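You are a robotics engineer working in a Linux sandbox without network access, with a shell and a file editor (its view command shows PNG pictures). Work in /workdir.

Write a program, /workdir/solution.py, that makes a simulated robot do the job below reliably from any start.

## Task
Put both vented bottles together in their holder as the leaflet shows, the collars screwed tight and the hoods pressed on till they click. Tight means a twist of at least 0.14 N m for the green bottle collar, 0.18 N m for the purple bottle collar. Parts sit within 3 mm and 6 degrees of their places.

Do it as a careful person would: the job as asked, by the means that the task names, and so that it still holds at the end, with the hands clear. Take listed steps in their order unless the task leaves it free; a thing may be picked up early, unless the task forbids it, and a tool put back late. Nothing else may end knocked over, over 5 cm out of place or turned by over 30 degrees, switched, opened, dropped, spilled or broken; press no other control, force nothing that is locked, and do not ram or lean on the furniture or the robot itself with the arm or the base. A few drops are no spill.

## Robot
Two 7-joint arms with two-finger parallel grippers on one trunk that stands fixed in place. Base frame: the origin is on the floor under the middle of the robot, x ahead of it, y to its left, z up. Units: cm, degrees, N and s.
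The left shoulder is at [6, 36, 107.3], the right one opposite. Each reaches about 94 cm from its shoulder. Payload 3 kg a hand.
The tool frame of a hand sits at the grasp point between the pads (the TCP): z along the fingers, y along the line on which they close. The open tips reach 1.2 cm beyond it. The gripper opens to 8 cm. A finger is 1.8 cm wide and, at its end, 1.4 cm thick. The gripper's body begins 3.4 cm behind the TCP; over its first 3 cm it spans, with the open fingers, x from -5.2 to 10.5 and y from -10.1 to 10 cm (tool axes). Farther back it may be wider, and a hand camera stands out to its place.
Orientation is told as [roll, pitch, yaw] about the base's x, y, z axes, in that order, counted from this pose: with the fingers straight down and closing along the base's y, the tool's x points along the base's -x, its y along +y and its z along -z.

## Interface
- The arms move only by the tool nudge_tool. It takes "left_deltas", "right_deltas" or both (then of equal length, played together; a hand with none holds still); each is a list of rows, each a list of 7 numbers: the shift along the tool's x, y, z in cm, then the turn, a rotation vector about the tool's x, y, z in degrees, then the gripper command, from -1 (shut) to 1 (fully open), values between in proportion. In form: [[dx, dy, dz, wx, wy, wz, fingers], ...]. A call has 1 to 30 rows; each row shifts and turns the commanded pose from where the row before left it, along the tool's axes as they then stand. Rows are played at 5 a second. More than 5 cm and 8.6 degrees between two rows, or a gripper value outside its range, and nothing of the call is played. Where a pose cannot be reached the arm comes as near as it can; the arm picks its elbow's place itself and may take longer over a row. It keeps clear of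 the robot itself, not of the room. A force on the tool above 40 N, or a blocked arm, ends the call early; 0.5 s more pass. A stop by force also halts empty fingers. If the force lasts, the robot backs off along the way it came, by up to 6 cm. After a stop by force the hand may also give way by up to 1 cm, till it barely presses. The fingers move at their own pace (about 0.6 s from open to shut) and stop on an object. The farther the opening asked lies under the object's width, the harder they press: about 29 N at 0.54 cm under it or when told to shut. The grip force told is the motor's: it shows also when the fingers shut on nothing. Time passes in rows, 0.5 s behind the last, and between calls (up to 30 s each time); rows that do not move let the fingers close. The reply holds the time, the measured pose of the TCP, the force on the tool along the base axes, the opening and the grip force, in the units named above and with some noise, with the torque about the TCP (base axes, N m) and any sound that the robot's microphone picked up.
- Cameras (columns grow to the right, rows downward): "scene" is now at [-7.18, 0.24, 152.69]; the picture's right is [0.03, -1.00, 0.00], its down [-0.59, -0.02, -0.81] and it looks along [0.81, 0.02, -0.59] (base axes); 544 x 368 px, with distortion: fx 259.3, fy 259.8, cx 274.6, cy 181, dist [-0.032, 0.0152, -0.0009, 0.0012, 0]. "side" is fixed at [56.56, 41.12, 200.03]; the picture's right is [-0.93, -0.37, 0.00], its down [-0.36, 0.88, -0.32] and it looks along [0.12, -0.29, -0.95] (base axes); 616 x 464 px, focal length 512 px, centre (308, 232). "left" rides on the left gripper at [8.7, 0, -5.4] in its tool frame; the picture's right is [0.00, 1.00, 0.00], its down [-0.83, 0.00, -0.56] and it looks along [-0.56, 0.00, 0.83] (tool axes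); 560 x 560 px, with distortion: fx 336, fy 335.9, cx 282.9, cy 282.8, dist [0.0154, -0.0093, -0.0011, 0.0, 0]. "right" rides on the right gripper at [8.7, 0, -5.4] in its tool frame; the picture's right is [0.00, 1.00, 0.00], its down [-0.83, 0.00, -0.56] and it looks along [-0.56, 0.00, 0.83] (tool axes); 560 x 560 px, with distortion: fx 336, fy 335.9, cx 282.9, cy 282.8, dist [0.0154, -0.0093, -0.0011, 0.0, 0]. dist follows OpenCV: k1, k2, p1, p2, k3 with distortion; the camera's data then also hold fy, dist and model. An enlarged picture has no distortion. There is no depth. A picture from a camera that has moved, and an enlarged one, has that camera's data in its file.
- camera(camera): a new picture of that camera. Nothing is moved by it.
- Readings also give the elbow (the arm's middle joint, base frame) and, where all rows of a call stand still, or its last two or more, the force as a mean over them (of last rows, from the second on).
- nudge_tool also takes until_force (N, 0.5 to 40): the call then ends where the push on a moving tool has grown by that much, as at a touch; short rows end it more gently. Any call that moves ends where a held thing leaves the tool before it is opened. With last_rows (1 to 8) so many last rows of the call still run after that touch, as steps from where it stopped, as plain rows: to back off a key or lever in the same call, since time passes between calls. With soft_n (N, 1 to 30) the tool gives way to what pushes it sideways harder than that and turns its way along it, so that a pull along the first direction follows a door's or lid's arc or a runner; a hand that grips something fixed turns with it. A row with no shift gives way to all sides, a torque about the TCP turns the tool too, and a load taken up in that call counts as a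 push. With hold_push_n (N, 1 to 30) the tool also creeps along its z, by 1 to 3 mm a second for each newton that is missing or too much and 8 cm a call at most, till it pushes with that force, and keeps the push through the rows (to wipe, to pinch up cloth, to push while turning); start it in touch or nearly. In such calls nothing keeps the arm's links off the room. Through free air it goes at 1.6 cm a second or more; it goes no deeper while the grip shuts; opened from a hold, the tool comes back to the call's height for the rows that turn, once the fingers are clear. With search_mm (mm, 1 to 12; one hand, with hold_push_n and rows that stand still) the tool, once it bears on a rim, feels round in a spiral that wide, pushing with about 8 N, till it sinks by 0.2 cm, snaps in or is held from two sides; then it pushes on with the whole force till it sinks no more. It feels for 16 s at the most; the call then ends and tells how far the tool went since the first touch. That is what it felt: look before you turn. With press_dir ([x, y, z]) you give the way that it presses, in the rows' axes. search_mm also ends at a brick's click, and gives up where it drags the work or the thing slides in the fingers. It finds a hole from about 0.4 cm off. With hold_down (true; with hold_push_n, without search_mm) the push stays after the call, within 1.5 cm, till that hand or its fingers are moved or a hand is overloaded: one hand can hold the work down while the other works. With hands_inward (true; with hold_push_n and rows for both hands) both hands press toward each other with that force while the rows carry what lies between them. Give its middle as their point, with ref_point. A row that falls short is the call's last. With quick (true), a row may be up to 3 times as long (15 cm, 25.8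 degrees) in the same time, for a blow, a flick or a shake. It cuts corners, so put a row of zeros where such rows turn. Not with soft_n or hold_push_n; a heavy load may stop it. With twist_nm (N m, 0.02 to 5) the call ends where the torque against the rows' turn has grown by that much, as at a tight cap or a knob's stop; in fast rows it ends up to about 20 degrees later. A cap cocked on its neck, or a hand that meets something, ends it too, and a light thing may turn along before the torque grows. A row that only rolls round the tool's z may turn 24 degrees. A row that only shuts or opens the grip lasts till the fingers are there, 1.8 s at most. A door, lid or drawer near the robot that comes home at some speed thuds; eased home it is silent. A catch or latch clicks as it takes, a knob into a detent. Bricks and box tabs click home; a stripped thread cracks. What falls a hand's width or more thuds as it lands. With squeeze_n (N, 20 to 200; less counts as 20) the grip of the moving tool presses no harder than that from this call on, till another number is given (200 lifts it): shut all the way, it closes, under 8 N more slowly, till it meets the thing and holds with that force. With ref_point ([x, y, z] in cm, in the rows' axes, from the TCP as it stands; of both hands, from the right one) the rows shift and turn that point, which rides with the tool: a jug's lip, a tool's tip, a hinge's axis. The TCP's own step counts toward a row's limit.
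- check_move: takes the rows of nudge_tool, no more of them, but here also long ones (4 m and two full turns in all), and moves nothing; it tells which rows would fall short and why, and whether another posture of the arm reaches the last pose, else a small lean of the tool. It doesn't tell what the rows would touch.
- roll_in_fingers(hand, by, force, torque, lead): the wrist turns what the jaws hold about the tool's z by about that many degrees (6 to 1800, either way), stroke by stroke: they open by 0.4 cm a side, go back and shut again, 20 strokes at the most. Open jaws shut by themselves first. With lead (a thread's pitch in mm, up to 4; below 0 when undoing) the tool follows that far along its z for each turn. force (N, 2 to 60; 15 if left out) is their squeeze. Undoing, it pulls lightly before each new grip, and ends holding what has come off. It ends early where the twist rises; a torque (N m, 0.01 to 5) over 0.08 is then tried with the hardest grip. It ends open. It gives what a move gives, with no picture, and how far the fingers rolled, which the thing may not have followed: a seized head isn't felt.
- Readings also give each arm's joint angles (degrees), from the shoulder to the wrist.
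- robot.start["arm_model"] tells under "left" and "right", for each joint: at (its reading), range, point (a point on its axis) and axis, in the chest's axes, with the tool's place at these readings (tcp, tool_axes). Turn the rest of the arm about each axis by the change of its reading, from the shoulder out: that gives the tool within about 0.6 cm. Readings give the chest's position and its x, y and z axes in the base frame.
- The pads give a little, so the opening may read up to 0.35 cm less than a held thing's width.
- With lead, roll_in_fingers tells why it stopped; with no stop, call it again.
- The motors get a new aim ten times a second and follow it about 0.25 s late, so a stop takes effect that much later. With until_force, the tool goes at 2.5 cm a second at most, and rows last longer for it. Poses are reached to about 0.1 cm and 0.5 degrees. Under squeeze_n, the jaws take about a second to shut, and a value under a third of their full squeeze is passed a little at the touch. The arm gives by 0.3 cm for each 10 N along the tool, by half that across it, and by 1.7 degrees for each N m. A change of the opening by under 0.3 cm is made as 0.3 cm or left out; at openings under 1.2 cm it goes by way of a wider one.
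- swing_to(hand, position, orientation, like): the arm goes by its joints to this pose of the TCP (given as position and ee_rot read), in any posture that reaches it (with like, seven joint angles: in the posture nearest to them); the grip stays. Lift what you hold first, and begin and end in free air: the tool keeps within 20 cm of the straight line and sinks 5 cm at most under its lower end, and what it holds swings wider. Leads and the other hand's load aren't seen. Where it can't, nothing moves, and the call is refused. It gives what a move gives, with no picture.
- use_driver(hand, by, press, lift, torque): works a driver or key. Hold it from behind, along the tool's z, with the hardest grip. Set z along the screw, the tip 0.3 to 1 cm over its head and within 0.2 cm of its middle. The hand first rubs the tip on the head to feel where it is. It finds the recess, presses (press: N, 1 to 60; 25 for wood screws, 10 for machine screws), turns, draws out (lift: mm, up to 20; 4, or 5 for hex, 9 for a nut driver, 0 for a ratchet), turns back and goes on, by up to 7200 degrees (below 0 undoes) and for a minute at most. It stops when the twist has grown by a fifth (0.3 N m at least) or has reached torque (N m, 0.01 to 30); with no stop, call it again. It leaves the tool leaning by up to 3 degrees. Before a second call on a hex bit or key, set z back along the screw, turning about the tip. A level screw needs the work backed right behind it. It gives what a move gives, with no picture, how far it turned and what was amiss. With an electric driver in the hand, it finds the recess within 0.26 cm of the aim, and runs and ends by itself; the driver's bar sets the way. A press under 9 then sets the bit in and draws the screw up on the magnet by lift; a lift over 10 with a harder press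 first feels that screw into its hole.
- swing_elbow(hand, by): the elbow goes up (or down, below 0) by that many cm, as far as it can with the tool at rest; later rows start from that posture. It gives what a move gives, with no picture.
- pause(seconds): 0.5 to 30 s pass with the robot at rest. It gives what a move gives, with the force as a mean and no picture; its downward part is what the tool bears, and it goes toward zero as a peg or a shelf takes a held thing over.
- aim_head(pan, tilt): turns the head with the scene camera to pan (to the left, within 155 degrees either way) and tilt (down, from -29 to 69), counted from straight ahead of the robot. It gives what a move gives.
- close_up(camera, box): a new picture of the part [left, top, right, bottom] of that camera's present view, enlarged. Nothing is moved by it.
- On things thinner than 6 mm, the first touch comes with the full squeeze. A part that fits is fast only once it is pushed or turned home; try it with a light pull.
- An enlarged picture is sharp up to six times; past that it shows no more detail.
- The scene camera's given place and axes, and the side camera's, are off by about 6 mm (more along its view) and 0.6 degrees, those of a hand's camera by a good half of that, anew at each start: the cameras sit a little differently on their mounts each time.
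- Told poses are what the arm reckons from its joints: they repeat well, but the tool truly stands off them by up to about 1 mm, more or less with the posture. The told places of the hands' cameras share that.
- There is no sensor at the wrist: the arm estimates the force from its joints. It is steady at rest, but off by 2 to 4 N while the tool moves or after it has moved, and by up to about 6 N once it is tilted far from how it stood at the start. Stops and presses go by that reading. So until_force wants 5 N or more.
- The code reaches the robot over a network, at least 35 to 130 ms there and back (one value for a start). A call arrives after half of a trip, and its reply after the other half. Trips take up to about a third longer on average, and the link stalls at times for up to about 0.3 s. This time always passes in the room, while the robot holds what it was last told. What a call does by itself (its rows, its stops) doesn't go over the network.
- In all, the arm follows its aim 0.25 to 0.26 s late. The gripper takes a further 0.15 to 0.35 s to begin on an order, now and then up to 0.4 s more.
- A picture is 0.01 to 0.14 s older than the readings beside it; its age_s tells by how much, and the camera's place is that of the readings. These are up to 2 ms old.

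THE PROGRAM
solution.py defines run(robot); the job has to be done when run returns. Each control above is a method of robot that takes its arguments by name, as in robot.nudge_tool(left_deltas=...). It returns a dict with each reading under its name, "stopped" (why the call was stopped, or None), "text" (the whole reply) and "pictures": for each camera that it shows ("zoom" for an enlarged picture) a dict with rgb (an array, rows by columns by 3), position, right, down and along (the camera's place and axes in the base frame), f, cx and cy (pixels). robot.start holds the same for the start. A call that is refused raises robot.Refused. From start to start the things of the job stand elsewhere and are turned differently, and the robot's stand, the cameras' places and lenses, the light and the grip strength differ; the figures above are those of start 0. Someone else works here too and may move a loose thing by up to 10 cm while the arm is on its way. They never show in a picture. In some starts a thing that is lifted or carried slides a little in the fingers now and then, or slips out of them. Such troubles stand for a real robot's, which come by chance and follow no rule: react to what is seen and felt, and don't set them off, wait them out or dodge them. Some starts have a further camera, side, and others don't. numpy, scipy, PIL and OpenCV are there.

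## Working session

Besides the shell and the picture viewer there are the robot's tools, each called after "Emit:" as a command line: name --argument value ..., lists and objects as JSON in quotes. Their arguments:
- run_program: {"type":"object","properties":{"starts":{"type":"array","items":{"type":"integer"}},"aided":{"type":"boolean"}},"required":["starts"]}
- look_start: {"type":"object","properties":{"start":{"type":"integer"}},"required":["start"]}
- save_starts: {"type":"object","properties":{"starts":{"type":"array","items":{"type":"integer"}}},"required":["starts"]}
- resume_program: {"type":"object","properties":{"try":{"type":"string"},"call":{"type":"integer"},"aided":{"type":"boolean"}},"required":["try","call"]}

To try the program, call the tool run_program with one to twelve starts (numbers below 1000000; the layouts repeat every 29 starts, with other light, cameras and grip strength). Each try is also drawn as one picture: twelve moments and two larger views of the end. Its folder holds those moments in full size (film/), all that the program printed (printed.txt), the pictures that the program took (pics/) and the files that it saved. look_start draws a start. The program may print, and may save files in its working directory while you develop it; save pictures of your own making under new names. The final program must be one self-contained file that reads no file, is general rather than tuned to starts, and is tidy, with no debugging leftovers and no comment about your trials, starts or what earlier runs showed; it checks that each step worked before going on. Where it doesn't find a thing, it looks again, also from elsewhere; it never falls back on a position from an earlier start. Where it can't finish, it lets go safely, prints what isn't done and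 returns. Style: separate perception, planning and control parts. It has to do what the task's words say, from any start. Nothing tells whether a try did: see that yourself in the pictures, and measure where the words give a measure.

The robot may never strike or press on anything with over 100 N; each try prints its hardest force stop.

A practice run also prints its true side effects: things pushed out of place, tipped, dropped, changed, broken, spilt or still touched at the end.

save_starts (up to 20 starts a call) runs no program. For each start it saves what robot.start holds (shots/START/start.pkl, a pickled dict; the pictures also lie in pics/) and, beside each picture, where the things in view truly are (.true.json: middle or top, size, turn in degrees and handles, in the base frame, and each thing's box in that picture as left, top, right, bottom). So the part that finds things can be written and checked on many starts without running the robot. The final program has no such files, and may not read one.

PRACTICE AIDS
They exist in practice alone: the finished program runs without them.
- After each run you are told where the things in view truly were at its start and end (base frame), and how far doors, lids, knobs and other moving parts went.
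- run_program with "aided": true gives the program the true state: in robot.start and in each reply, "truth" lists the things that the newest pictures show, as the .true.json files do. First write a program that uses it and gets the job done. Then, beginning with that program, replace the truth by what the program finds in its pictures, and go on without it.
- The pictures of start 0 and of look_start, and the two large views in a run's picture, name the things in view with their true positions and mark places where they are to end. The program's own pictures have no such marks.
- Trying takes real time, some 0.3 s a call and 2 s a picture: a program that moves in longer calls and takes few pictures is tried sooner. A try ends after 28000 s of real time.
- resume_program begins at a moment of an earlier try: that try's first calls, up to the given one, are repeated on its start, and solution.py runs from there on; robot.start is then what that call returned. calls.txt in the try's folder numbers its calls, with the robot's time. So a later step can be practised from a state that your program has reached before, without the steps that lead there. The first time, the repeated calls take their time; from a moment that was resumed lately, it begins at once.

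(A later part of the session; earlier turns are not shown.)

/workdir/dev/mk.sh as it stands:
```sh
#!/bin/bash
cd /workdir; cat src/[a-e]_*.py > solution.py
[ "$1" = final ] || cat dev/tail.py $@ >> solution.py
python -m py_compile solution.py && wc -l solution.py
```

```bash
cd /workdir; cat src/c_see.py
```

```text
# ----------------------------------------------------------------------------
# Perception
# ----------------------------------------------------------------------------

class Mount:
    """What is known of one camera: how it truly sits (shift and turn in its own axes) and its white."""

    def __init__(self, picture):
        self.offset = np.zeros(6)
        tones = np.asarray(picture["rgb"], float)[::4, ::4].reshape(-1, 3)
        level = tones.mean(1)
        tones = tones[(level > np.percentile(level, 55)) & (tones.max(1) < 253)]
        tints = tones / tones.mean(1, keepdims=True)
        self.white = np.median(tints, 0)
        for width in (0.08, 0.04, 0.03):
            weights = np.exp(-0.5 * np.sum((tints - self.white) ** 2, 1) / width ** 2) + 1e-9
            self.white = weights @ tints / weights.sum()


class View:
    """One picture and the place of its camera."""

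    def __init__(self, picture, mount, hand=None):
        self.rgb = np.asarray(picture["rgb"])
        self.mount = mount
        self.wobble = np.zeros(6)
        self.told_place = np.array(picture["position"], float)
        axes = np.array([picture[k] for k in ("right", "down", "along")], float).T
        self.told_axes = Rotation.from_matrix(axes).as_matrix()
        self.focal = np.array([picture["f"], picture.get("fy", picture["f"])], float)
        self.centre = np.array([picture["cx"], picture["cy"]], float) - PIXEL_ORIGIN
        self.dist = np.array(picture.get("dist", np.zeros(5)), float)
        self.size = np.array(self.rgb.shape[1::-1])
        self.hand = hand
        self.tone = cv2.GaussianBlur(self.rgb.astype(np.float32), (0, 0), 0.7)
        self.paints = {}
        self.update()
        self.blind = self._finger_mask()

    def update(self):
        offset = self.mount.offset + self.wobble
        self.place = self.told_place + self.told_axes @ offset[:3]
        self.axes = self.told_axes @ turned(offset[3:])

    def project(self, points):
        local = (points - self.place) @ self.axes
        xy = np.clip(local[..., :2] / np.maximum(local[..., 2:], 0.5), -1.4, 1.4)
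        x, y = xy[..., 0], xy[..., 1]
        k1, k2, p1, p2, k3 = self.dist
        rr = x * x + y * y
        gain = 1 + rr * (k1 + rr * (k2 + rr * k3))
        bent = np.stack([x * gain + 2 * p1 * x * y + p2 * (rr + 2 * x * x),
                         y * gain + p1 * (rr + 2 * y * y) + 2 * p2 * x * y], -1)
        return bent * self.focal + self.centre

    def scale(self, point):
        """Pixels per cm at this point."""
        return self.focal[0] / max((point - self.place) @ self.axes[:, 2], 2.0)

    def shows(self, pixels, margin=3):
        """Which pixels lie in the picture and beside the fingers."""
        inside = np.all((pixels > margin) & (pixels < self.size - 1 - margin), -1)
        at = np.clip(pixels, 0, self.size - 1).astype(int)
        return inside & (self.blind[at[..., 1], at[..., 0]] == 0)

    def _finger_mask(self):
        mask = np.zeros(self.rgb.shape[:2], np.uint8)
        if self.hand is not None:
            pose, opening = self.hand
            for side in (1, -1):
                for block in FINGER_BLOCKS:
                    corners = (block + [0, opening / 2, 0]) * [1, side, 1]
                    pixels = self.project(pose.world(corners))
                    cv2.fillConvexPoly(mask, cv2.convexHull(pixels.astype(np.int32)), 1)
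        return mask


def sample(image, pixels):
    """Bilinear values of an image at an array of pixels."""
    flat = pixels.reshape(-1, 2).astype(np.float32)
    count = len(flat)
    flat = np.vstack([flat, np.zeros((1024 - count % 1024, 2), np.float32)]).reshape(-1, 1024, 2)
    values = cv2.remap(image, flat, None, cv2.INTER_LINEAR, borderMode=cv2.BORDER_REPLICATE)
    return values.reshape(-1, *image.shape[2:])[:count].reshape(pixels.shape[:-1] + image.shape[2:])


def ramp(value, zero, one):
    return np.clip((value - zero) / (one - zero), 0, 1)


def paint_map(view, paint):
    """How much each pixel looks like this paint, from 0 to 1."""
    if not view.paints:
        view.paints["hsv"] = cv2.split(cv2.cvtColor(view.tone / view.mount.white.astype(np.float32), cv2.COLOR_RGB2HSV))
    if paint not in view.paints:
        hue, saturation, value = view.paints["hsv"]
        middle, width, (a, b, c, d) = PAINTS[paint]
        likeness = ramp(np.abs(hue - middle), 2 * width, width) * ramp(saturation, a, b) * ramp(saturation, d, c)
        view.paints[paint] = (likeness * ramp(value, 12, 25)).astype(np.float32)
    return view.paints[paint]


class Body:
    """A thing of a known shape: where the middle of its foot is and how it is turned."""

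    def __init__(self, shape, place, axes=None):
        self.shape = shape
        self.place = np.array(place, float)
        self.axes = np.eye(3) if axes is None else np.array(axes, float)

    @property
    def axis(self):
        return self.axes[:, 2]

    @property
    def tilt(self):
        return angle_between(self.axis, UP)

    @property
    def middle(self):
        """The middle of the painted bulk, which pictures pin down best."""
        return self.at(self.shape.mark[0])

    def at(self, height):
        """The point on the axis at this height above the foot."""
        return self.place + height * self.axis

    def local(self, points):
        return (points - self.place) @ self.axes

    def world(self, points):
        return self.place + points @ self.axes.T

    def carried(self, source, target):
        """This body after the motion that takes the pose source to the pose target."""
        turn = target.axes @ source.axes.T
        return Body(self.shape, target.place + turn @ (self.place - source.place), turn @ self.axes)

    def hides(self, points, eye):
        points, eye = self.local(points), self.local(eye)
        return np.any([piece.hides(points, eye) for piece in self.shape.pieces], 0)


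class Outline:
    """The edges of a body that a view should show.

    points are in the body's axes and normals in the picture's. Where border is
    set, the body's paint ends at the edge and the normal points away from it.
    """

    def __init__(self, body, view, others=(), spacing=5.0):
        self.body, self.view = body, view
        shape, eye = body.shape, body.local(view.place)
        self.scale = scale = view.scale(body.middle)
        self.blur = max(1.0, scale / 25)
        columns = zip(*(piece.edges(eye, min(spacing / scale, 0.45)) for piece in shape.pieces))
        points, along, rank, index = (np.concatenate(column) for column in columns)
        world = body.world(points)
        pixels = view.project(world)
        seen = view.shows(pixels)
        seen[seen] = ~body.hides(world[seen], view.place)
        self.share_in_view = view.shows(pixels).mean()
        own = max(seen.sum(), 1)
        for other in others:
            seen[seen] = ~other.hides(world[seen], view.place)
        self.share_in_view *= seen.sum() / own
        points, along, rank, index, world, pixels = (v[seen] for v in (points, along, rank, index, world, pixels))
        tangents = unit(view.project(world + 0.02 * along @ body.axes.T) - pixels)
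        normals = tangents[:, ::-1] * [1, -1]
        outward = np.zeros(len(points))
        if len(points):
            cover = self._silhouette()
            outward = sample(cover, pixels - 1.5 * normals) - sample(cover, pixels + 1.5 * normals)
        border = np.abs(outward) > 0.6
        keep = border | (rank > 0)
        trust = np.ones(len(points))
        if shape.band:
            low, high = shape.band
            facing = np.sum((eye - points)[:, :2] * points[:, :2], -1) > 0
            rising = np.sign(np.sum((view.project(world + 0.1 * body.axis) - pixels) * normals, -1))
            ends = (index > low) & (index < high)
            outward = np.where(ends, outward, facing * rising * ((index == high) * 1.0 - (index == low)))
            border = outward != 0
            keep |= border
            trust = np.where(border, 1 + 2 * ends, np.where(index % 1 == 0, 0.15, 0.04))
        apart = pixels[:, None] - pixels
        across, lengthwise = (np.abs(np.sum(apart * v[:, None], -1)) for v in (normals, tangents))
        crowded = (across < 3 * self.blur) & (lengthwise < 0.6 * spacing) & (np.abs(index[:, None] - index) >= 1)
        keep &= border | ~(crowded & keep & (rank + border >= rank[:, None])).any(1)
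        normals *= np.where(outward < 0, -1, 1)[:, None]
        self.points, self.normals, self.border, self.trust = points[keep], normals[keep], border[keep], trust[keep]
        self.found = np.zeros((len(self.points), 2))
        self.weights = np.zeros(len(self.points))

    def _silhouette(self):
        cover = np.zeros(self.view.rgb.shape[:2], np.uint8)
        for piece in self.body.shape.pieces:
            for pixels in np.round(self.view.project(self.body.world(piece.hulls())) * 16).astype(np.int32):
                cv2.fillConvexPoly(cover, cv2.convexHull(pixels), 1, shift=4)
        return cover.astype(np.float32)

    def pixels(self):
        return self.view.project(self.body.world(self.points))

    def misses(self):
        """How far, in pixels, the edges found lie from the model's."""
        return np.sum((self.found - self.pixels()) * self.normals, -1)

    def find_edges(self, reach):
        """Looks along each normal for the best step in colour within reach (pixels)."""
        if not len(self.points):
            return
        step = 0.5
        offsets = np.arange(-np.ceil(reach) - 2, np.ceil(reach) + 2.1, step)
        pixels, normals = self.pixels(), self.normals
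        rays = pixels[:, None] + offsets[:, None] * normals[:, None]
        sideways = (normals[:, ::-1] * [1, -1])[:, None]
        tone = sum(sample(self.view.tone, rays + k * sideways) for k in (-1.5, 0, 1.5)) / 3
        change = np.linalg.norm(tone[:, 3:] - tone[:, :-3], axis=-1) / (tone.mean((1, 2))[:, None] + 40)
        offsets = (offsets[3:] + offsets[:-3]) / 2
        peak = np.zeros(change.shape, bool)
        peak[:, 1:-1] = (change[:, 1:-1] >= change[:, :-2]) & (change[:, 1:-1] > change[:, 2:])
        merit = peak * np.sqrt(change) * np.exp(-0.5 * (offsets / reach) ** 2) * (np.abs(offsets) <= reach + 0.5)
        if self.border.any() and reach > 2:
            paint = sample(paint_map(self.view, self.body.shape.paint), rays)
            paint = ndimage.shift(paint, (0, 3), order=0, mode="nearest") - ndimage.shift(paint, (0, -3), order=0, mode="nearest")
            merit *= np.where(self.border[:, None], 0.3 + np.maximum(paint[:, 1:-2], 0), 1)
        best = np.clip(merit.argmax(1), 1, len(offsets) - 2)
        rows = np.arange(len(best))
        a, b, c = (change[rows, best + k] for k in (-1, 0, 1))
        shift = np.clip(0.5 * (a - c) / np.minimum(a - 2 * b + c, -1e-6), -1, 1)
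        self.found = pixels + (offsets[best] + step * shift)[:, None] * normals
        self.weights = (merit.max(1) > 0) * np.clip((b - 0.02) / 0.1, 0, 1)

    def contrast(self, shifts):
        """For each shift of the body, the sum of paint inside less paint outside its border, and the count."""
        chosen = np.flatnonzero(self.border)
        chosen = chosen[::1 + len(chosen) // 70]
        pixels = self.view.project(self.body.world(self.points[chosen]) + shifts[:, None])
        aside = self.normals[chosen] * max(1.5, 0.17 * self.scale)
        paint, shown = paint_map(self.view, self.body.shape.paint), self.view.shows(pixels)
        return np.sum((sample(paint, pixels - aside) - sample(paint, pixels + aside)) * shown, 1), len(chosen)

    def rates(self):
        """Change of each miss with a shift and a turn of the body, and of the camera in its own axes."""
        world = self.body.world(self.points)
        pixels = self.view.project(world)
        pull = np.stack([np.sum((self.view.project(world + 1e-3 * e) - pixels) * self.normals, -1)
                         for e in np.eye(3)], -1) * 1e3
        of_body = np.hstack([pull, np.cross(world - self.body.middle, pull)])
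        of_camera = -np.hstack([pull @ self.view.axes, np.cross(world - self.view.place, pull) @ self.view.axes])
        return of_body, of_camera


class Fit:
    """Moves bodies till their edges lie on those in the views.

    A slack tells how far a body is expected to shift (cm) and turn (degrees) along the
    axes of frame. With calibrate, the camera's mount and a common height are fitted too.
    """

    def __init__(self, bodies, views, slacks, others=(), frame=np.eye(3), calibrate=False):
        self.bodies, self.views, self.others, self.frame, self.calibrate = bodies, views, others, frame, calibrate
        spread = [np.concatenate([slack[:3], np.radians(slack[3:])]) for slack in slacks]
        if calibrate:
            spread += [VIEW_SLACK] * len(views) + [MOUNT_SLACK, [1.5]]
        self.stiffness = 1 / np.concatenate(spread) ** 2
        self.moved = np.zeros(len(self.stiffness))
        self.outlines = []
        if calibrate:
            self.moved[-7:-1] = views[0].mount.offset

    def run(self, reaches=(4, 2.5, 1.5, 1.5)):
        for reach in reaches:
            outlines = [Outline(body, view, [b for b in (*self.bodies, *self.others) if b is not body])
                        for body in self.bodies for view in self.views]
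            self.outlines = [outline for outline in outlines if len(outline.points) >= 6]
            for _ in range(2):
                for outline in self.outlines:
                    outline.find_edges(reach * outline.blur)
                self.step(0.35 * reach)
                self.step(0.35 * reach)
        return self

    def step(self, tolerance):
        """One Gauss-Newton step; edges that miss by much more than tolerance (pixels) count little."""
        normal, side = np.diag(self.stiffness), -self.stiffness * self.moved
        for outline in self.outlines:
            misses = outline.misses()
            weights = outline.weights / (1 + (misses / outline.blur / tolerance) ** 2) ** 2
            weights *= outline.trust * min(1, 60 / outline.trust.sum()) / (0.4 * outline.blur) ** 2
            of_body, of_camera = outline.rates()
            rates = np.zeros((len(misses), len(self.moved)))
            first = 6 * self.bodies.index(outline.body)
            rates[:, first:first + 6] = np.hstack([of_body[:, :3] @ self.frame, of_body[:, 3:] @ self.frame])
            if self.calibrate:
                first = 6 * (len(self.bodies) + self.views.index(outline.view))
                rates[:, first:first + 6] = rates[:, -7:-1] = of_camera
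                rates[:, -1] = of_body[:, 2]
            normal += rates.T @ (rates * weights[:, None])
            side += rates.T @ (weights * misses)
        change = np.linalg.solve(normal, side)
        self.moved += change
        for body, own in zip(self.bodies, change[:6 * len(self.bodies)].reshape(-1, 6)):
            middle = body.middle + self.frame @ own[:3] + self.calibrate * change[-1] * UP
            body.axes = turned(self.frame @ own[3:]) @ body.axes
            body.place = body.place + middle - body.middle
        if self.calibrate:
            self.views[0].mount.offset = self.moved[-7:-1].copy()
            for view, wobble in zip(self.views, self.moved[6 * len(self.bodies):-7].reshape(-1, 6)):
                view.wobble = wobble.copy()
                view.update()

    def quality(self, body):
        """From 0 to 1: how well edges and paint bear the body out, in the views that show it."""
        marks, weights = [], []
        for outline in self.outlines:
            if outline.body is body and outline.border.sum() >= 8:
                near = np.exp(-0.5 * (outline.misses() / outline.blur / 0.8) ** 2) * np.sqrt(outline.weights)
                paint, count = outline.contrast(np.zeros((1, 3)))
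                support = (np.average(near, weights=np.sqrt(outline.trust)) + near[outline.border].mean()) / 2
                marks.append(support * np.sqrt(max(paint[0], 0) / count))
                weights.append(outline.share_in_view)
        return float(np.dot(marks, weights) / max(sum(weights), 0.4))


def second(pair):
    return pair[1]


def grid(*ranges, step):
    """All shifts within these half widths along x, y and z."""
    axes = [np.arange(-round(r / step), round(r / step) + 1) * step for r in ranges]
    return np.stack(np.meshgrid(*axes, indexing="ij"), -1).reshape(-1, 3)


def best_shift(body, views, shifts, others=()):
    """The body moved by that one of the shifts at which its paint stands out most, and by how much."""
    total, count = np.zeros(len(shifts)), 0
    for view in views:
        outline = Outline(body, view, others)
        if outline.border.sum() >= 6:
            paint, n = outline.contrast(shifts)
            total, count = total + paint * outline.share_in_view / n, count + outline.share_in_view
    total /= max(count, 0.5)
    best = np.argmax(total - 0.015 * np.linalg.norm(shifts, axis=1))
    return Body(body.shape, body.place + shifts[best], body.axes), total[best]


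def paint_spots(paint, views, height, radius, count=4):
    """Places at this height where a patch of about this radius and paint shows, the clearest first."""
    cell = 0.4
    x, y = np.meshgrid(np.arange(*WORK_AREA[0], cell), np.arange(*WORK_AREA[1], cell), indexing="ij")
    points = np.stack([x, y, np.full_like(x, height)], -1)
    total, seen = np.zeros(x.shape), np.zeros(x.shape)
    for view in views:
        pixels = view.project(points)
        shown = view.shows(pixels)
        total, seen = total + sample(paint_map(view, paint), pixels) * shown, seen + shown
    mean = total / np.maximum(seen, 1)
    patch = ndimage.gaussian_filter(mean, 0.6 * radius / cell) - ndimage.gaussian_filter(mean, 1.5 * radius / cell)
    peaks = (patch == ndimage.maximum_filter(patch, int(2 * radius / cell))) & (patch > 0.02)
    return points[peaks][np.argsort(-patch[peaks])[:count]]


def best_fit(guesses, views, shifts, slack, others=(), frame=np.eye(3), keep=2):
    """Slides each guess to its paint, fits the best few by their edges; returns the winner and its quality."""
    slid = sorted((best_shift(guess, views, shifts, others) for guess in guesses), key=second, reverse=True)
    best = (None, 0.0)
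    for body, contrast in slid[:keep]:
        if contrast > 0.1:
            quality = Fit([body], views, [slack], others, frame).run().quality(body)
            best = max(best, (body, quality), key=second)
    return best


def calibrate(bodies, views, others=()):
    """Fits the views' camera mount and the bodies together; returns how far they rose in common."""
    fit = Fit(bodies, views, [FLAT if body.shape is HOLDER else STANDING for body in bodies], others, calibrate=True)
    for body in bodies:
        around = [b for b in (*bodies, *others) if b is not body]
        for view in views:
            alone, quality = best_fit([body], [view], grid(2.4, 2.4, 0, step=0.2), STANDING, around)
            if quality > GOOD:
                outline = Outline(alone, view, around)
                outline.find_edges(1.5)
                outline.body = body
                fit.outlines.append(outline)
    for tolerance in (30, 10, 4, 2):
        fit.step(tolerance)
    return fit.run((2.5, 1.5, 1.5))


class World:
    """Where everything was last seen, and the ways to see it again."""

    def __init__(self):
        self.counter = COUNTER
        self.kits = make_kits()
        self.parts = [part for kit in self.kits for part in kit.parts]
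        self.holder = None

    def bodies(self, *left_out):
        known = [self.holder] + [kit.rack for kit in self.kits] + [part.body for part in self.parts]
        return [body for body in known if body is not None and body not in left_out]

    def stack(self, kit):
        """The bodies that have been put together in a kit's cup."""
        return [part.body for part in kit.parts if part.placed]

    def top(self, *left_out):
        """The height of the tallest thing."""
        return max([self.counter + 14] + [body.at(body.shape.height)[2] for body in self.bodies(*left_out)])

    def floor(self, place):
        """The height of the surface under a place."""
        racks = [kit.rack for kit in self.kits if kit.rack is not None]
        return self.counter + RACK_FLOOR * any(rack.shape.pieces[0].beyond(rack.local(place)) < 0 for rack in racks)

    def seat(self, part):
        """The part's body as it should stand when set in its place."""
        if part.kind == "bottle":
            return Body(part.shape, self.holder.world(part.kit.cup))
        bottle = part.kit.bottle.body
        return Body(part.shape, bottle.at(part.seat), bottle.axes)

    def find_standing(self, part, views):
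        """Looks for a loose upright part everywhere in the views."""
        best = (None, 0.0)
        rise = VENT_ON_POST if part.kind == "vent" else RACK_FLOOR
        shape, others = part.shape, self.bodies(part.body)
        for spot in paint_spots(shape.paint, views, self.counter + rise + shape.mark[0], shape.mark[1]):
            on_rack = part.kind == "vent" or part.kit.rack is None
            guess = Body(shape, [*spot[:2], self.counter + rise if on_rack else self.floor(spot)])
            best = max(best, best_fit([guess], views, grid(3.5, 3.5, 0, step=0.25), STANDING, others), key=second)
        return best

    def find_holder(self, views):
        """Looks for the holder everywhere in the views; what stands in it moves along."""
        stacks = [body for kit in self.kits for body in self.stack(kit)]
        others = self.bodies(self.holder, *stacks)
        best = (None, 0.0)
        for spot in paint_spots(HOLDER.paint, views, self.counter + HOLDER.mark[0], HOLDER.mark[1], count=2):
            clearest = sorted(views, key=lambda view: -view.shows(view.project(spot + grid(8, 8, 0, step=4))).mean())[:2]
            guesses = [Body(HOLDER, [*spot[:2], self.counter], yawed(a)) for a in range(0, 180, 10)]
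            body, _ = best_fit(guesses, clearest, grid(4, 4, 0, step=0.4), FLAT, others, keep=1)
            for a in (0, 180) if body else ():
                guess = Body(HOLDER, body.place, yawed(a) @ body.axes)
                best = max(best, best_fit([guess], views, grid(0.6, 0.6, 0, step=0.2), FLAT, others), key=second)
        if best[1] > FAINT:
            self.move_holder(best[0])
        return best[1] > FAINT

    def move_holder(self, holder):
        for part in self.parts:
            if part.placed:
                part.body = part.body.carried(self.holder, holder)
        self.holder = holder

    def find_rack(self, kit, views):
        """Finds a kit's rack by turning it about the post on which the vent stands."""
        post = np.array([*kit.vent.body.place[:2], self.counter])
        at = kit.rack_shape.pieces[1].at
        guesses = [Body(kit.rack_shape, post - yawed(a) @ at, yawed(a)) for a in range(0, 360, 5)]
        rack, quality = best_fit(guesses, views[:3], grid(0.8, 0.8, 0, step=0.4), FLAT, self.bodies(kit.rack))
        if quality > FAINT:
            kit.rack = rack

    def see_again(self, part, view, reach=1.5, slack=RESTING):
        """Refits a resting part near where it was; tells whether it is there."""
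        body, quality = best_fit([part.body], [view], grid(reach, reach, 0, step=0.15), slack, self.bodies(part.body))
        if quality > GOOD:
            part.body = body
        return quality > GOOD

    def see_held(self, part, view):
        """Refits a part in the fingers, where it may have slid or swung; tells whether it is there."""
        across, grip = view.hand[0].axes[:, 1], part.body.at(part.hold)
        frame = np.column_stack([unit(np.cross(across, part.body.axis)), across, part.body.axis])
        best = (None, 0.0)
        for swings, aside in (((0,), 0), ((-24, -16, -8, 0, 8, 16, 24), 0.6)):
            turns = [turned(np.radians(a) * across) for a in swings]
            guesses = [Body(part.held_shape, grip + turn @ (part.body.place - grip), turn @ part.body.axes) for turn in turns]
            shifts = grid(aside, 0, 1.6, step=0.1) @ frame.T
            best = max(best, best_fit(guesses, [view], shifts, IN_HAND, frame=frame, keep=3), key=second)
            if best[1] > SURE:
                break
        if best[1] > GOOD:
            part.body = best[0]
        return best[1] > GOOD

    def see_holder(self, view):
        """Refits the holder near where it was; tells whether it is there."""
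        holder, quality = best_fit([self.holder], [view], grid(1.2, 1.2, 0, step=0.2), FLAT, self.bodies(self.holder))
        if quality > FAINT:
            self.move_holder(holder)
        return quality > FAINT

    def see_stack(self, kit, view):
        """Refits a bottle in its cup together with the parts on it; tells whether it is there."""
        stack = self.stack(kit)
        old = stack[0]
        bottle, quality = best_fit([old], [view], grid(1.2, 1.2, 0, step=0.15), IN_CUP, self.bodies(old))
        if quality <= FAINT:
            return False
        for part in kit.parts:
            if part.placed:
                part.body = part.body.carried(old, bottle)
        return True

    def see_seated(self, part, view):
        """Refits a part that was set in its place; returns how far aside, too high and tilted it is."""
        if part.kind == "bottle":
            self.see_holder(view)
        else:
            self.see_stack(part.kit, view)
        others = self.bodies(part.body)
        body, quality = best_fit([part.body], [view], grid(0.3, 0.3, 1.2, step=0.1), SET_ON, others)
        if quality <= FAINT:
            return np.inf, np.inf, np.inf
        part.body = body
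        seat = self.seat(part)
        off = (body.middle - seat.middle) @ seat.axes
        return np.hypot(*off[:2]), off[2], angle_between(body.axis, seat.axis)
```

```bash
cd /workdir; cat src/d_plan.py src/e_act.py
```

```text
# ----------------------------------------------------------------------------
# Planning
# ----------------------------------------------------------------------------

FINGERS_DOWN = np.diag([-1.0, 1.0, -1.0])
PAD = np.array([0.0, 0.0, 0.3])
CAMERA = np.array([8.7, 0.0, -5.4])
CAMERA_SIGHT = np.array([-0.56, 0.0, 0.83])
YAWS = np.arange(-85, 101, 5)
LEANS = (15, 20, 25, 30, 35)
ROOM = 1.1


def attitude(yaw, lean):
    """Tool axes with the fingers leaning outward by lean, in the direction yaw."""
    return Rotation.from_euler("yz", [-lean, yaw], degrees=True).as_matrix() @ FINGERS_DOWN


def tool_at(pad, axes):
    """The tool's pose with the middle of its pads at a point."""
    return Body(None, pad - axes @ PAD, axes)


def shifted(pose, shift):
    return Body(pose.shape, pose.place + shift, pose.axes)


def raised_to(pose, height):
    return shifted(pose, max(height - pose.place[2], 0) * UP)


def box_points(x, y, z, step=1.2):
    """Points over a box."""
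    axes = [np.linspace(low, high, 2 + int((high - low) / step)) for low, high in (x, y, z)]
    points = np.stack(np.meshgrid(*axes), -1).reshape(-1, 3)
    return points[np.any((points == points.min(0)) | (points == points.max(0)), 1)]


def hand_points(opening):
    """Points over the fingers, palm and camera, in tool axes."""
    finger = np.vstack([box_points((-0.9, 0.9), (0, 1.4), (-0.8, 1.2), 0.8),
                        box_points((-1.1, 1.1), (0.5, 2.8), (-3.4, -1.8))]) + [0, opening / 2, 0]
    return np.vstack([finger, finger * [1, -1, 1],
                      box_points((-1.9, 1.9), (-10.1, 10.1), (-4.4, -3.4), 1.5),
                      box_points((-3.2, 3.2), (-10.2, 10.2), (-9.0, -5.5), 3.0),
                      box_points((-5.2, -3.0), (-1.5, 1.5), (-8.2, -4.6), 2.0),
                      box_points((3.0, 9.6), (-1.4, 1.4), (-7.5, -4.8), 1.5),
                      box_points((9.6, 10.7), (-1.4, 1.4), (-7.5, -6.6), 1.5)])


def outside(sideways, above):
    """Distance from a solid, given the distances beyond its side and above its top."""
    return np.hypot(np.maximum(sideways, 0), np.maximum(above, 0)) + np.minimum(np.maximum(sideways, above), 0)


def distances(points, body):
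    """How far points lie from a body."""
    local = body.local(points)
    found = []
    for piece in body.shape.pieces:
        if isinstance(piece, Plate):
            beyond = piece.beyond(local)
            found += [outside(np.abs(beyond + 0.25) - 0.3, local[..., 2] - piece.height - 0.1),
                      outside(beyond, local[..., 2] - RACK_FLOOR)]
        else:
            q = local - piece.at
            found.append(outside(np.hypot(q[..., 0], q[..., 1]) - piece.radius,
                                 np.maximum(q[..., 2] - piece.height, -q[..., 2])))
    return np.min(found, 0)


def spare_reach(shoulder, pose):
    """How much farther the arm could stretch at this pose of the tool."""
    way = pose.place - 20.7 * pose.axis - shoulder
    along = way @ pose.axis
    return 71.9 - np.hypot(along, np.linalg.norm(way - along * pose.axis) - 8.8)


class Planner:
    """Chooses attitudes of the hand that are in reach and clear of the things in the world."""

    def __init__(self, world):
        self.world = world

    def merits(self, arm, poses, opening, touched):
        """How good each pose is; it can't be used where this is below 0."""
        world = self.world
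        points = np.array([pose.world(hand_points(opening)) for pose in poses])
        height = points[..., 2] - world.counter
        room = np.min([height] + [distances(points, body) for body in world.bodies(*touched)], (0, 2))
        behind = np.zeros(len(poses))
        for rack in (kit.rack for kit in world.kits if kit.rack is not None):
            local = rack.local(points)
            past = np.where(np.abs(local[..., 0]) < 20, local[..., 1] - 8.5 - height / 2.5, -1)
            behind = np.maximum(behind, past.max(1))
        reach = np.array([spare_reach(arm.shoulder, pose) for pose in poses])
        heading = np.array([angle_between(-pose.axes[:, 0] * [1, 1, 0], (pose.place - arm.shoulder) * [1, 1, 0])
                            for pose in poses])
        comfort = np.minimum(room, 0.5) * 4 + np.minimum(room, 2.0) + np.minimum(reach, 3.0) / 2 - heading / 100
        return np.where((room > 0.1) & (reach > 0.7), np.maximum(comfort + 3 - behind, 0.01), -1.0)

    def grips(self, arm, part, body, lean, touched):
        """For every yaw, the pose that holds a part standing as body does, and its merit."""
        tip = swing(UP, body.axis)
        poses = [tool_at(body.at(part.hold), tip @ attitude(yaw, lean)) for yaw in YAWS]
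        return poses, self.merits(arm, poses, part.width + ROOM, touched)

    def pick(self, arms, part):
        """The arm and the pose with which to take a part, such that it can also be set in its place."""
        world, best = self.world, (0.0, None, None)
        for arm in arms:
            for lean in LEANS:
                poses, at_pick = self.grips(arm, part, part.body, lean, [part.body])
                _, at_seat = self.grips(arm, part, world.seat(part), lean, [part.body, *world.stack(part.kit)])
                if min(at_pick.max(), at_seat.max()) > 0:
                    merit = at_pick.max() + at_seat.max() - abs(lean - 20) / 25
                    merit += 3 * (arm.shoulder[1] * (part.body.place[1] - world.holder.place[1]) > 0)
                    best = max(best, (merit, arm, poses[at_pick.argmax()]), key=lambda option: option[0])
        if best[1] is None:
            raise Trouble(f"no hand can take the {part.name}")
        return best[1:]

    def put(self, arm, part, goal, touched):
        """The pose that brings a held part to stand as goal does."""
        upright = swing(part.body.axis, goal.axis) @ arm.pose.axes
        facing = np.degrees(np.arctan2(-upright[1, 0], -upright[0, 0]))
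        poses = [self.bring(arm.pose, part, goal, turned(np.radians(yaw - facing) * goal.axis) @ upright) for yaw in YAWS]
        merits = self.merits(arm, poses, part.width + ROOM, [part.body, *touched])
        if merits.max() < 0:
            raise Trouble(f"the {part.name} can't be set down as it is held")
        return poses[merits.argmax()]

    @staticmethod
    def bring(tool, part, goal, axes):
        """The pose near these axes that brings a held part to stand as goal does."""
        turn = axes @ tool.axes.T
        turn = swing(turn @ part.body.axis, goal.axis) @ turn
        return Body(None, goal.place + turn @ (tool.place - part.body.place), turn @ tool.axes)

    def sweep(self, arms, collar):
        """The arm, lean, first yaw and angle of the longest clockwise stroke that turns a collar."""
        best = (0.0, None)
        for arm in arms:
            for lean in LEANS:
                _, merits = self.grips(arm, collar, collar.body, lean, self.world.stack(collar.kit))
                for first in range(len(YAWS)):
                    for last in range(max(first - 18, 0), first - 3):
                        worst = merits[last:first + 1].min()
                        angle = YAWS[first] - YAWS[last]
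                        if worst > 0:
                            best = max(best, (worst + angle / 25 - lean / 25, (arm, lean, YAWS[first], angle)), key=lambda option: option[0])
        if best[1] is None:
            raise Trouble(f"no hand can turn the {collar.name}")
        return best[1]

    def viewpoint(self, arm, target, yaw, lean, distance, lowest):
        """A pose in reach, no lower than lowest, from which the hand's camera faces a point."""
        for more in range(0, 40, 5):
            axes = attitude(yaw, lean + more)
            sight = axes @ CAMERA_SIGHT
            place = target - distance * sight - axes @ CAMERA
            pose = raised_to(Body(None, place, axes), lowest)
            if spare_reach(arm.shoulder, pose) > 1.5:
                return pose
        raise Trouble("a place to look from is out of reach")


# ----------------------------------------------------------------------------
# Control
# ----------------------------------------------------------------------------

class Arm:
    """One arm with its gripper and camera."""

    def __init__(self, robot, side):
        self.robot, self.side = robot, side
        self.sign = 1 if side == "left" else -1
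        self.readings = robot.start
        self.mount = Mount(robot.start["pictures"][side])
        chest = np.array(robot.start["chest axes"], float).T
        self.shoulder = np.array(robot.start["chest position"]) + chest @ robot.start["arm_model"][side]["point"][0]
        self.fingers = 1.0
        self.load = None

    def reading(self, name):
        return np.array(self.readings[f"{self.side}_{name}"], float)

    @property
    def pose(self):
        axes = Rotation.from_euler("xyz", self.reading("ee_rot"), degrees=True).as_matrix() @ FINGERS_DOWN
        return Body(None, self.reading("position"), axes)

    @property
    def opening(self):
        return float(self.reading("grip_width"))

    def play(self, rows, **options):
        """Plays rows of shift and turn with the fingers as they are; returns why it stopped, if it did."""
        before = self.pose
        rows = [[*map(float, row), self.fingers] for row in rows]
        self.readings = self.robot.nudge_tool(**{f"{self.side}_deltas": rows}, **options)
        if self.load is not None:
            self.load.body = self.load.body.carried(before, self.pose)
        if "out of reach" in self.readings["text"]:
            raise Trouble("a pose was out of reach")
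        return self.readings["stopped"]

    def move(self, *poses, step=4.0, **options):
        """Goes through the poses in straight lines; returns why it stopped, if it did."""
        rows, now = [], self.pose
        for pose in poses:
            turn = Rotation.from_matrix(now.axes.T @ pose.axes).as_rotvec()
            count = int(max(np.linalg.norm(pose.place - now.place) / step, np.degrees(np.linalg.norm(turn)) / 8)) + 1
            for i in range(count):
                axes = now.axes @ turned(turn * i / count)
                rows.append([*((pose.place - now.place) @ axes / count), *np.degrees(turn / count)])
            now = pose
        for first in range(0, len(rows), 30):
            stopped = self.play(rows[first:first + 30], **options)
            if stopped:
                return stopped
        return None

    def go(self, *poses, within=0.3, **options):
        """Goes through the poses and ends within this distance of the last."""
        for _ in range(5):
            stopped = self.move(*poses, **options)
            if stopped and self.load is None or stopped and self.opening < self.load.width - 0.9:
                raise Trouble(f"the {self.side} arm stopped: {stopped}")
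            goal, now = poses[-1], self.pose
            poses = [goal]
            askew = Rotation.from_matrix(now.axes.T @ goal.axes).magnitude()
            if max(np.linalg.norm(now.place - goal.place), 8 * askew) < within:
                return
        if np.linalg.norm(now.place - goal.place) > within + 0.3:
            raise Trouble(f"the {self.side} arm does not get there")

    def open_to(self, width, **options):
        self.fingers = float(np.clip(width / 4 - 1, -1, 1))
        self.play(np.zeros((1, 6)), **options)

    def look(self):
        picture = self.robot.camera(camera=self.side)["pictures"][self.side]
        return View(picture, self.mount, (self.pose, self.opening))


class Job:
    """Carries out the leaflet's steps."""

    def __init__(self, robot):
        self.world = World()
        self.planner = Planner(self.world)
        self.arms = [Arm(robot, "left"), Arm(robot, "right")]
        self.working = None

    # Getting about

    def travel_height(self, arm):
        """The tool's height at which it and its load pass over everything."""
        if arm.load is None:
            return self.world.top() + 2.8
        hangs = max(arm.pose.place[2] - arm.load.body.place[2], 1.3)
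        return self.world.top(arm.load.body) + 1.2 + hangs

    def travel(self, arm, pose, **options):
        """Goes up, over and down to a pose, once the other arm has made way."""
        if self.working not in (None, arm):
            other, self.working = self.working, None
            self.park(other)
        self.working = arm
        height = self.travel_height(arm)
        arm.go(raised_to(arm.pose, height), raised_to(pose, height), **options)

    def park(self, arm):
        self.travel(arm, Body(None, [48, 38 * arm.sign, self.world.counter + 27], attitude(0, 15)), within=1.0)
        self.working = None

    def look_from(self, arm, target, yaw, lean, distance):
        pose = self.planner.viewpoint(arm, np.array(target, float), yaw, lean, distance, self.travel_height(arm))
        self.travel(arm, pose, within=0.2)
        return arm.look()

    # Finding things

    def survey(self):
        """Finds the parts, racks and holder, and how each hand's camera sits."""
        world = self.world
        for arm in self.arms:
            views = [self.look_from(arm, (73, 24 * arm.sign, world.counter + 5), 0, 0, 34)]
            found = self.find_loose(views)
            marks = [part.body for part in found if part.kind in ("teat", "collar", "hood")]
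            if len(marks) < 2:
                continue
            middle = np.mean([body.place for body in marks], 0) + 4 * UP
            for yaw, lean in ((-55, 5), (-15, 28), (45, 15), (10, -12)):
                views.append(self.look_from(arm, middle, yaw * arm.sign, lean, 31))
            world.counter += calibrate(marks, views, world.bodies(*marks)).moved[-1]
            self.find_loose(views)
            for kit in world.kits:
                if kit.vent in found or kit.rack is None and kit.vent.body is not None:
                    world.find_rack(kit, views)
            world.find_holder(views)

    def find_loose(self, views):
        """Notes the loose parts that the views show well and that lie on their side; returns them."""
        found = []
        for part in sorted(self.world.parts, key=lambda part: part.kind in ("bottle", "vent")):
            body, quality = self.world.find_standing(part, views)
            if quality > GOOD and body.place[1] * views[0].place[1] > 0:
                part.body = body
                found.append(part)
        return found

    def search(self, arm, near, found):
        """Looks at a place and then all over the counter till found(view) holds."""
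        z = self.world.counter + 4
        spots = [(*near[:2], z)] + [(75, y * arm.sign, z) for y in (8, 30)]
        for spot in spots:
            for yaw, lean in ((-20, 5), (25, 10)):
                if found(self.look_from(arm, spot, yaw * arm.sign, lean, 32)):
                    return True
        return False

    def find_part(self, arm, part):
        def found(view):
            body, quality = self.world.find_standing(part, [view])
            if quality > GOOD:
                part.body = body
            return quality > GOOD

        near = np.array([73, 20 * arm.sign]) if part.body is None else part.body.place
        part.body = None
        if not self.search(arm, near, found):
            raise Trouble(f"the {part.name} is not to be found")

    def find_holder(self, arm):
        near = np.array([75, 0]) if self.world.holder is None else self.world.holder.place
        if not self.search(arm, near, lambda view: self.world.find_holder([view])):
            raise Trouble("the holder is not to be found")

    # Taking and setting down

    def take(self, part):
        """Grips a part where it stands and lifts it; returns the arm."""
        world = self.world
        arm, pose = self.planner.pick(self.arms, part)
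        back = -0.4 * max(self.travel_height(arm) - pose.place[2] - 8, 0) * unit(-pose.axes[:, 0] * [1, 1, 0])
        arm.fingers = min((part.width + ROOM) / 4 - 1, 1)
        self.travel(arm, shifted(pose, back), within=0.2)
        over = part.shape.height - part.hold + 2.5
        for lift in (over, 0.0, 0.0):
            old = part.body
            if not world.see_again(part, arm.look()):
                self.find_part(arm, part)
                raise Trouble(f"the {part.name} has been moved")
            pose = tool_at(part.body.at(part.hold), pose.axes)
            if np.linalg.norm(part.body.place - old.place) > 0.5:
                raise Trouble(f"the {part.name} has shifted")
            if np.linalg.norm(arm.pose.place - pose.place) < 0.12:
                break
            goal = shifted(pose, lift * UP)
            arm.go(raised_to(goal, arm.pose.place[2]), goal, within=0.1, step=2.0, until_force=10)
        self.grip(arm, part)
        part.body = Body(part.held_shape, part.body.place, part.body.axes)
        arm.load = part
        arm.go(shifted(arm.pose, (part.clear + 0.8 if part.kind == "vent" else 2.0) * UP), step=1.5)
        return arm

    def grip(self, arm, part):
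        if part.kind == "teat":
            arm.open_to(part.width - 0.3, squeeze_n=20)
            return
        arm.open_to(0, squeeze_n=60 if part.kind == "collar" else 25)
        if abs(arm.opening - part.width + 0.1) > 0.45:
            raise Trouble(f"the fingers did not shut on the {part.name}")

    def let_go(self, arm, part):
        arm.load = None
        arm.open_to(part.width + ROOM)
        part.body = Body(part.shape, part.body.place, part.body.axes)

    def see_seat(self, part, view):
        if part.kind == "bottle":
            return self.world.see_holder(view)
        return self.world.see_stack(part.kit, view)

    def lower(self, arm, pose):
        """Goes straight down to a pose and a little past it till the load bears; returns how far short it ends."""
        for force in (6, 9):
            stopped = arm.move(shifted(pose, -0.25 * UP), step=0.3, until_force=force)
            short = arm.pose.place[2] - pose.place[2]
            if not stopped or short < 0.3:
                break
        return short

    def set_in(self, arm, part):
        """Carries a held part over its place, lines it up by sight and sets it in."""
        world, planner = self.world, self.planner
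        pose = planner.put(arm, part, world.seat(part), world.stack(part.kit))
        hover = (part.clear + 1.0) * UP
        self.travel(arm, shifted(pose, hover), within=0.2)
        for _ in range(6):
            view = arm.look()
            if not world.see_held(part, view):
                raise Trouble(f"the {part.name} is not in the hand")
            if not self.see_seat(part, view):
                raise Moved("the holder is not where it was")
            pose = planner.bring(arm.pose, part, world.seat(part), pose.axes)
            goal = shifted(pose, hover)
            if np.linalg.norm(arm.pose.place - goal.place) > 0.5:
                arm.go(raised_to(goal, arm.pose.place[2]), goal, within=0.1, step=2.0)
                continue
            near = shifted(pose, min(part.clear + 0.4, 3.3 if part.kind == "bottle" else 1.7) * UP)
            arm.go(raised_to(near, arm.pose.place[2]), within=0.1)
            arm.go(near, within=0.07, step=1.0, until_force=8)
            short = self.lower(arm, pose)
            print("   short %.2f" % short, arm.reading("wrist_force"))
            if short < 0.4:
                return
            arm.go(goal, within=0.1, step=1.5)
        raise Trouble(f"the {part.name} does not go in")

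    def place(self, part):
        for _ in range(3):
            try:
                arm = self.take(part)
                self.set_in(arm, part)
                self.let_go(arm, part)
                arm.go(shifted(arm.pose, 3.0 * UP), within=0.2, step=2.0)
                aside, high, tilt = self.world.see_seated(part, arm.look())
                print("   seated", part.name, "aside %.2f high %.2f tilt %.1f" % (aside, high, tilt))
                if aside < 0.4 and abs(high) < 0.3 and tilt < 6:
                    part.placed = True
                    return
            except Trouble as trouble:
                print("trouble:", trouble)
                if any(arm.load for arm in self.arms):
                    raise
        raise Trouble("gave up")

    # Screwing and pressing

    def stroke(self, arm, collar, angle, push, **options):
        """Turns a gripped collar clockwise about its axis while pushing it down."""
        pose = arm.pose
        down = -UP @ pose.axes
        pivot = pose.local(collar.body.at(collar.hold))
        count = int(np.ceil(angle / options.pop("rate", 7)))
        rows = [[0, 0, 0, *(down * angle / count)]] * count
        if push:
            options.update(hold_push_n=push, press_dir=down.tolist())
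        return arm.play(rows, ref_point=pivot.tolist(), **options)

    def regrip(self, arm, collar, axes):
        """Opens, winds back round the collar to these axes, lines up by sight and shuts again."""
        arm.open_to(collar.width + ROOM)
        arm.go(tool_at(collar.body.at(collar.hold), axes), within=0.25, step=2.0)
        aside, high, tilt = self.world.see_seated(collar, arm.look())
        print("   collar aside %.2f high %.2f tilt %.1f" % (aside, high, tilt))
        if not np.isfinite(aside):
            raise Moved(f"the {collar.name} is not where it was")
        arm.go(tool_at(collar.body.at(collar.hold), axes), within=0.1)
        self.grip(arm, collar)
        return high

    def screw(self, collar):
        arm, lean, yaw, angle = self.planner.sweep(self.arms, collar)
        print("sweep", arm.side, lean, yaw, angle)
        axes = attitude(yaw, lean)
        arm.fingers = (collar.width + ROOM) / 4 - 1
        self.travel(arm, tool_at(collar.body.at(collar.hold), axes))
        for _ in range(int(760 / angle)):
            if self.regrip(arm, collar, axes) < -0.52:
                pass
            self.stroke(arm, collar, angle, 8)
        self.regrip(arm, collar, axes)
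        self.tighten(arm, collar, angle)

    def tighten(self, arm, collar, angle):
        arm.open_to(collar.width + ROOM)

    def run(self):
        self.survey()
        for step in range(4):
            for kit in self.world.kits:
                self.place(kit.parts[step])
                if step == 3:
                    self.screw(kit.collar)


def run(robot):
    try:
        Job(robot).run()
    except Trouble as trouble:
        print("Not done:", trouble)
```

```bash
cd /workdir; dev/mk.sh; cat dev/rp.py dev/lib.py; cat dev/data.py
```

```text
1398 solution.py
exec(open('/workdir/dev/lib.py').read())
TRUE_NAMES = {'green bottle': 'tall vented bottle', 'green vent': 'wide vent tube', 'green teat': 'wide latex teat', 'green collar': 'green bottle collar', 'green hood': 'green teat hood',
              'purple bottle': 'short vented bottle', 'purple vent': 'narrow vent tube', 'purple teat': 'narrow latex teat', 'purple collar': 'purple bottle collar', 'purple hood': 'purple teat hood'}
_c = {}
def looks(run):
    if run not in _c: _c[run] = pickle.load(open(glob.glob(f'/workdir/runs/{run}*/looks.pkl')[0], 'rb'))
    return _c[run]
def restore(run, n):
    L = looks(run)[n]; st = L['state']; w = World(); w.counter = st['counter']
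    f = lambda sh, b: None if b is None else Body(sh, *b)
    w.holder = f(HOLDER, st['holder'])
    for k, r in zip(w.kits, st['racks']): k.rack = f(k.rack_shape, r)
    for p, (b, placed, held, seat) in zip(w.parts, st['parts']): p.body = f(p.held_shape if held else p.shape, b); p.placed = placed; p.seat = seat
    pic = dict(L['cam'], rgb=cv2.imdecode(L['rgb'], 1)); m = Mount(pic); a = st['arms'][L['side'] == 'right']; m.offset, m.white = a[0].copy(), a[1]
    v = View(pic, m, (Body(None, *L['hand'][:2]), L['hand'][2])); v.load = None if a[3] is None else w.parts[a[3]]; v.truth = L['truth']
    return w, v, {p.name: p for p in w.parts}
def err(v, p):
    t = v.truth[TRUE_NAMES[p.name]]; return '%s err %s tilt %.1f/%g' % (p.name, p.body.at(p.shape.height/2)-t['centre'], p.body.tilt, t['tilt'])
def pic(w, v, bodies=None, k=1.5, found=False):
    O = [Outline(b, v, w.bodies(b)) for b in (w.bodies() if bodies is None else bodies)]
    return draw(v, O, k)
if __name__ == '__main__' and len(sys.argv) > 2 and sys.argv[0].endswith('rp.py'):
    ims = []
    for n in sys.argv[3:]:
        w, v, P = restore(sys.argv[1], int(n)); im = pic(w, v); cv2.putText(im, n, (5, 30), 0, 1, (255, 0, 0), 2); ims.append(im)
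    save(ims, min(len(ims), 3 if int(sys.argv[2]) > 450 else 4), int(sys.argv[2]))
import sys, glob, os
sys.path.insert(0, '/workdir/dev')
from data import *
for f in sorted(glob.glob('/workdir/src/[a-d]_*.py')): exec(compile(open(f).read(), f, 'exec'))
np.set_printoptions(precision=2, suppress=True, linewidth=170)
def draw(view, outlines, k=2, box=None):
    im = cv2.resize(view.rgb, None, fx=k, fy=k, interpolation=cv2.INTER_CUBIC)
    for o in outlines:
        for p, b, w in zip(o.pixels(), o.border, o.weights):
            cv2.circle(im, tuple(np.round(((p+0.5)*k-0.5)*8).astype(int)), 8, (255, 0, 0) if b else (255, 255, 0), -1, cv2.LINE_AA, 3)
    cs, _ = cv2.findContours(cv2.resize(view.blind, None, fx=k, fy=k, interpolation=0), cv2.RETR_LIST, cv2.CHAIN_APPROX_SIMPLE)
    cv2.drawContours(im, cs, -1, (0, 255, 255), 1)
    if box is not None: im = im[int(box[1]*k):int(box[3]*k), int(box[0]*k):int(box[2]*k)]
    return im[::-1, ::-1].copy() if view.hand is not None else im
def save(ims, n, size=None, name='s'):
    from sheet import sheet
    cv2.imwrite(f'/workdir/dev/out/{name}.png', sheet(ims, n, size)[:, :, ::-1])
NAMES = {'left': dict(bottle='tall vented bottle', vent='wide vent tube', teat='wide latex teat', collar='green bottle collar', hood='green teat hood', rack='tall bottle rack'),
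         'right': dict(bottle='short vented bottle', vent='narrow vent tube', teat='narrow latex teat', collar='purple bottle collar', hood='purple teat hood', rack='short bottle rack')}
def true_body(shape, t):
    return Body(shape, [*t['centre'][:2], t['foot_top_z'][0]], yawed(t['yaw']))
import pickle, glob, numpy as np
from scipy.spatial.transform import Rotation as Rot
def load(run): return pickle.load(open(glob.glob(f'/workdir/runs/{run}*/shots.pkl')[0], 'rb'))
def truth_of(S):
    T = {}
    for s in S:
        for t in s.get('truth') or []: T.setdefault(t['name'], t)
    return T
def hand_of(s):
    h = s['cam']
    if h not in ('left', 'right'): return None
    r = s['read']
    return np.array(r[h+'_position']), Rot.from_euler('xyz', r[h+'_ee_rot'], degrees=True).as_matrix() @ np.diag([-1., 1, -1]), r[h+'_grip_width']
```

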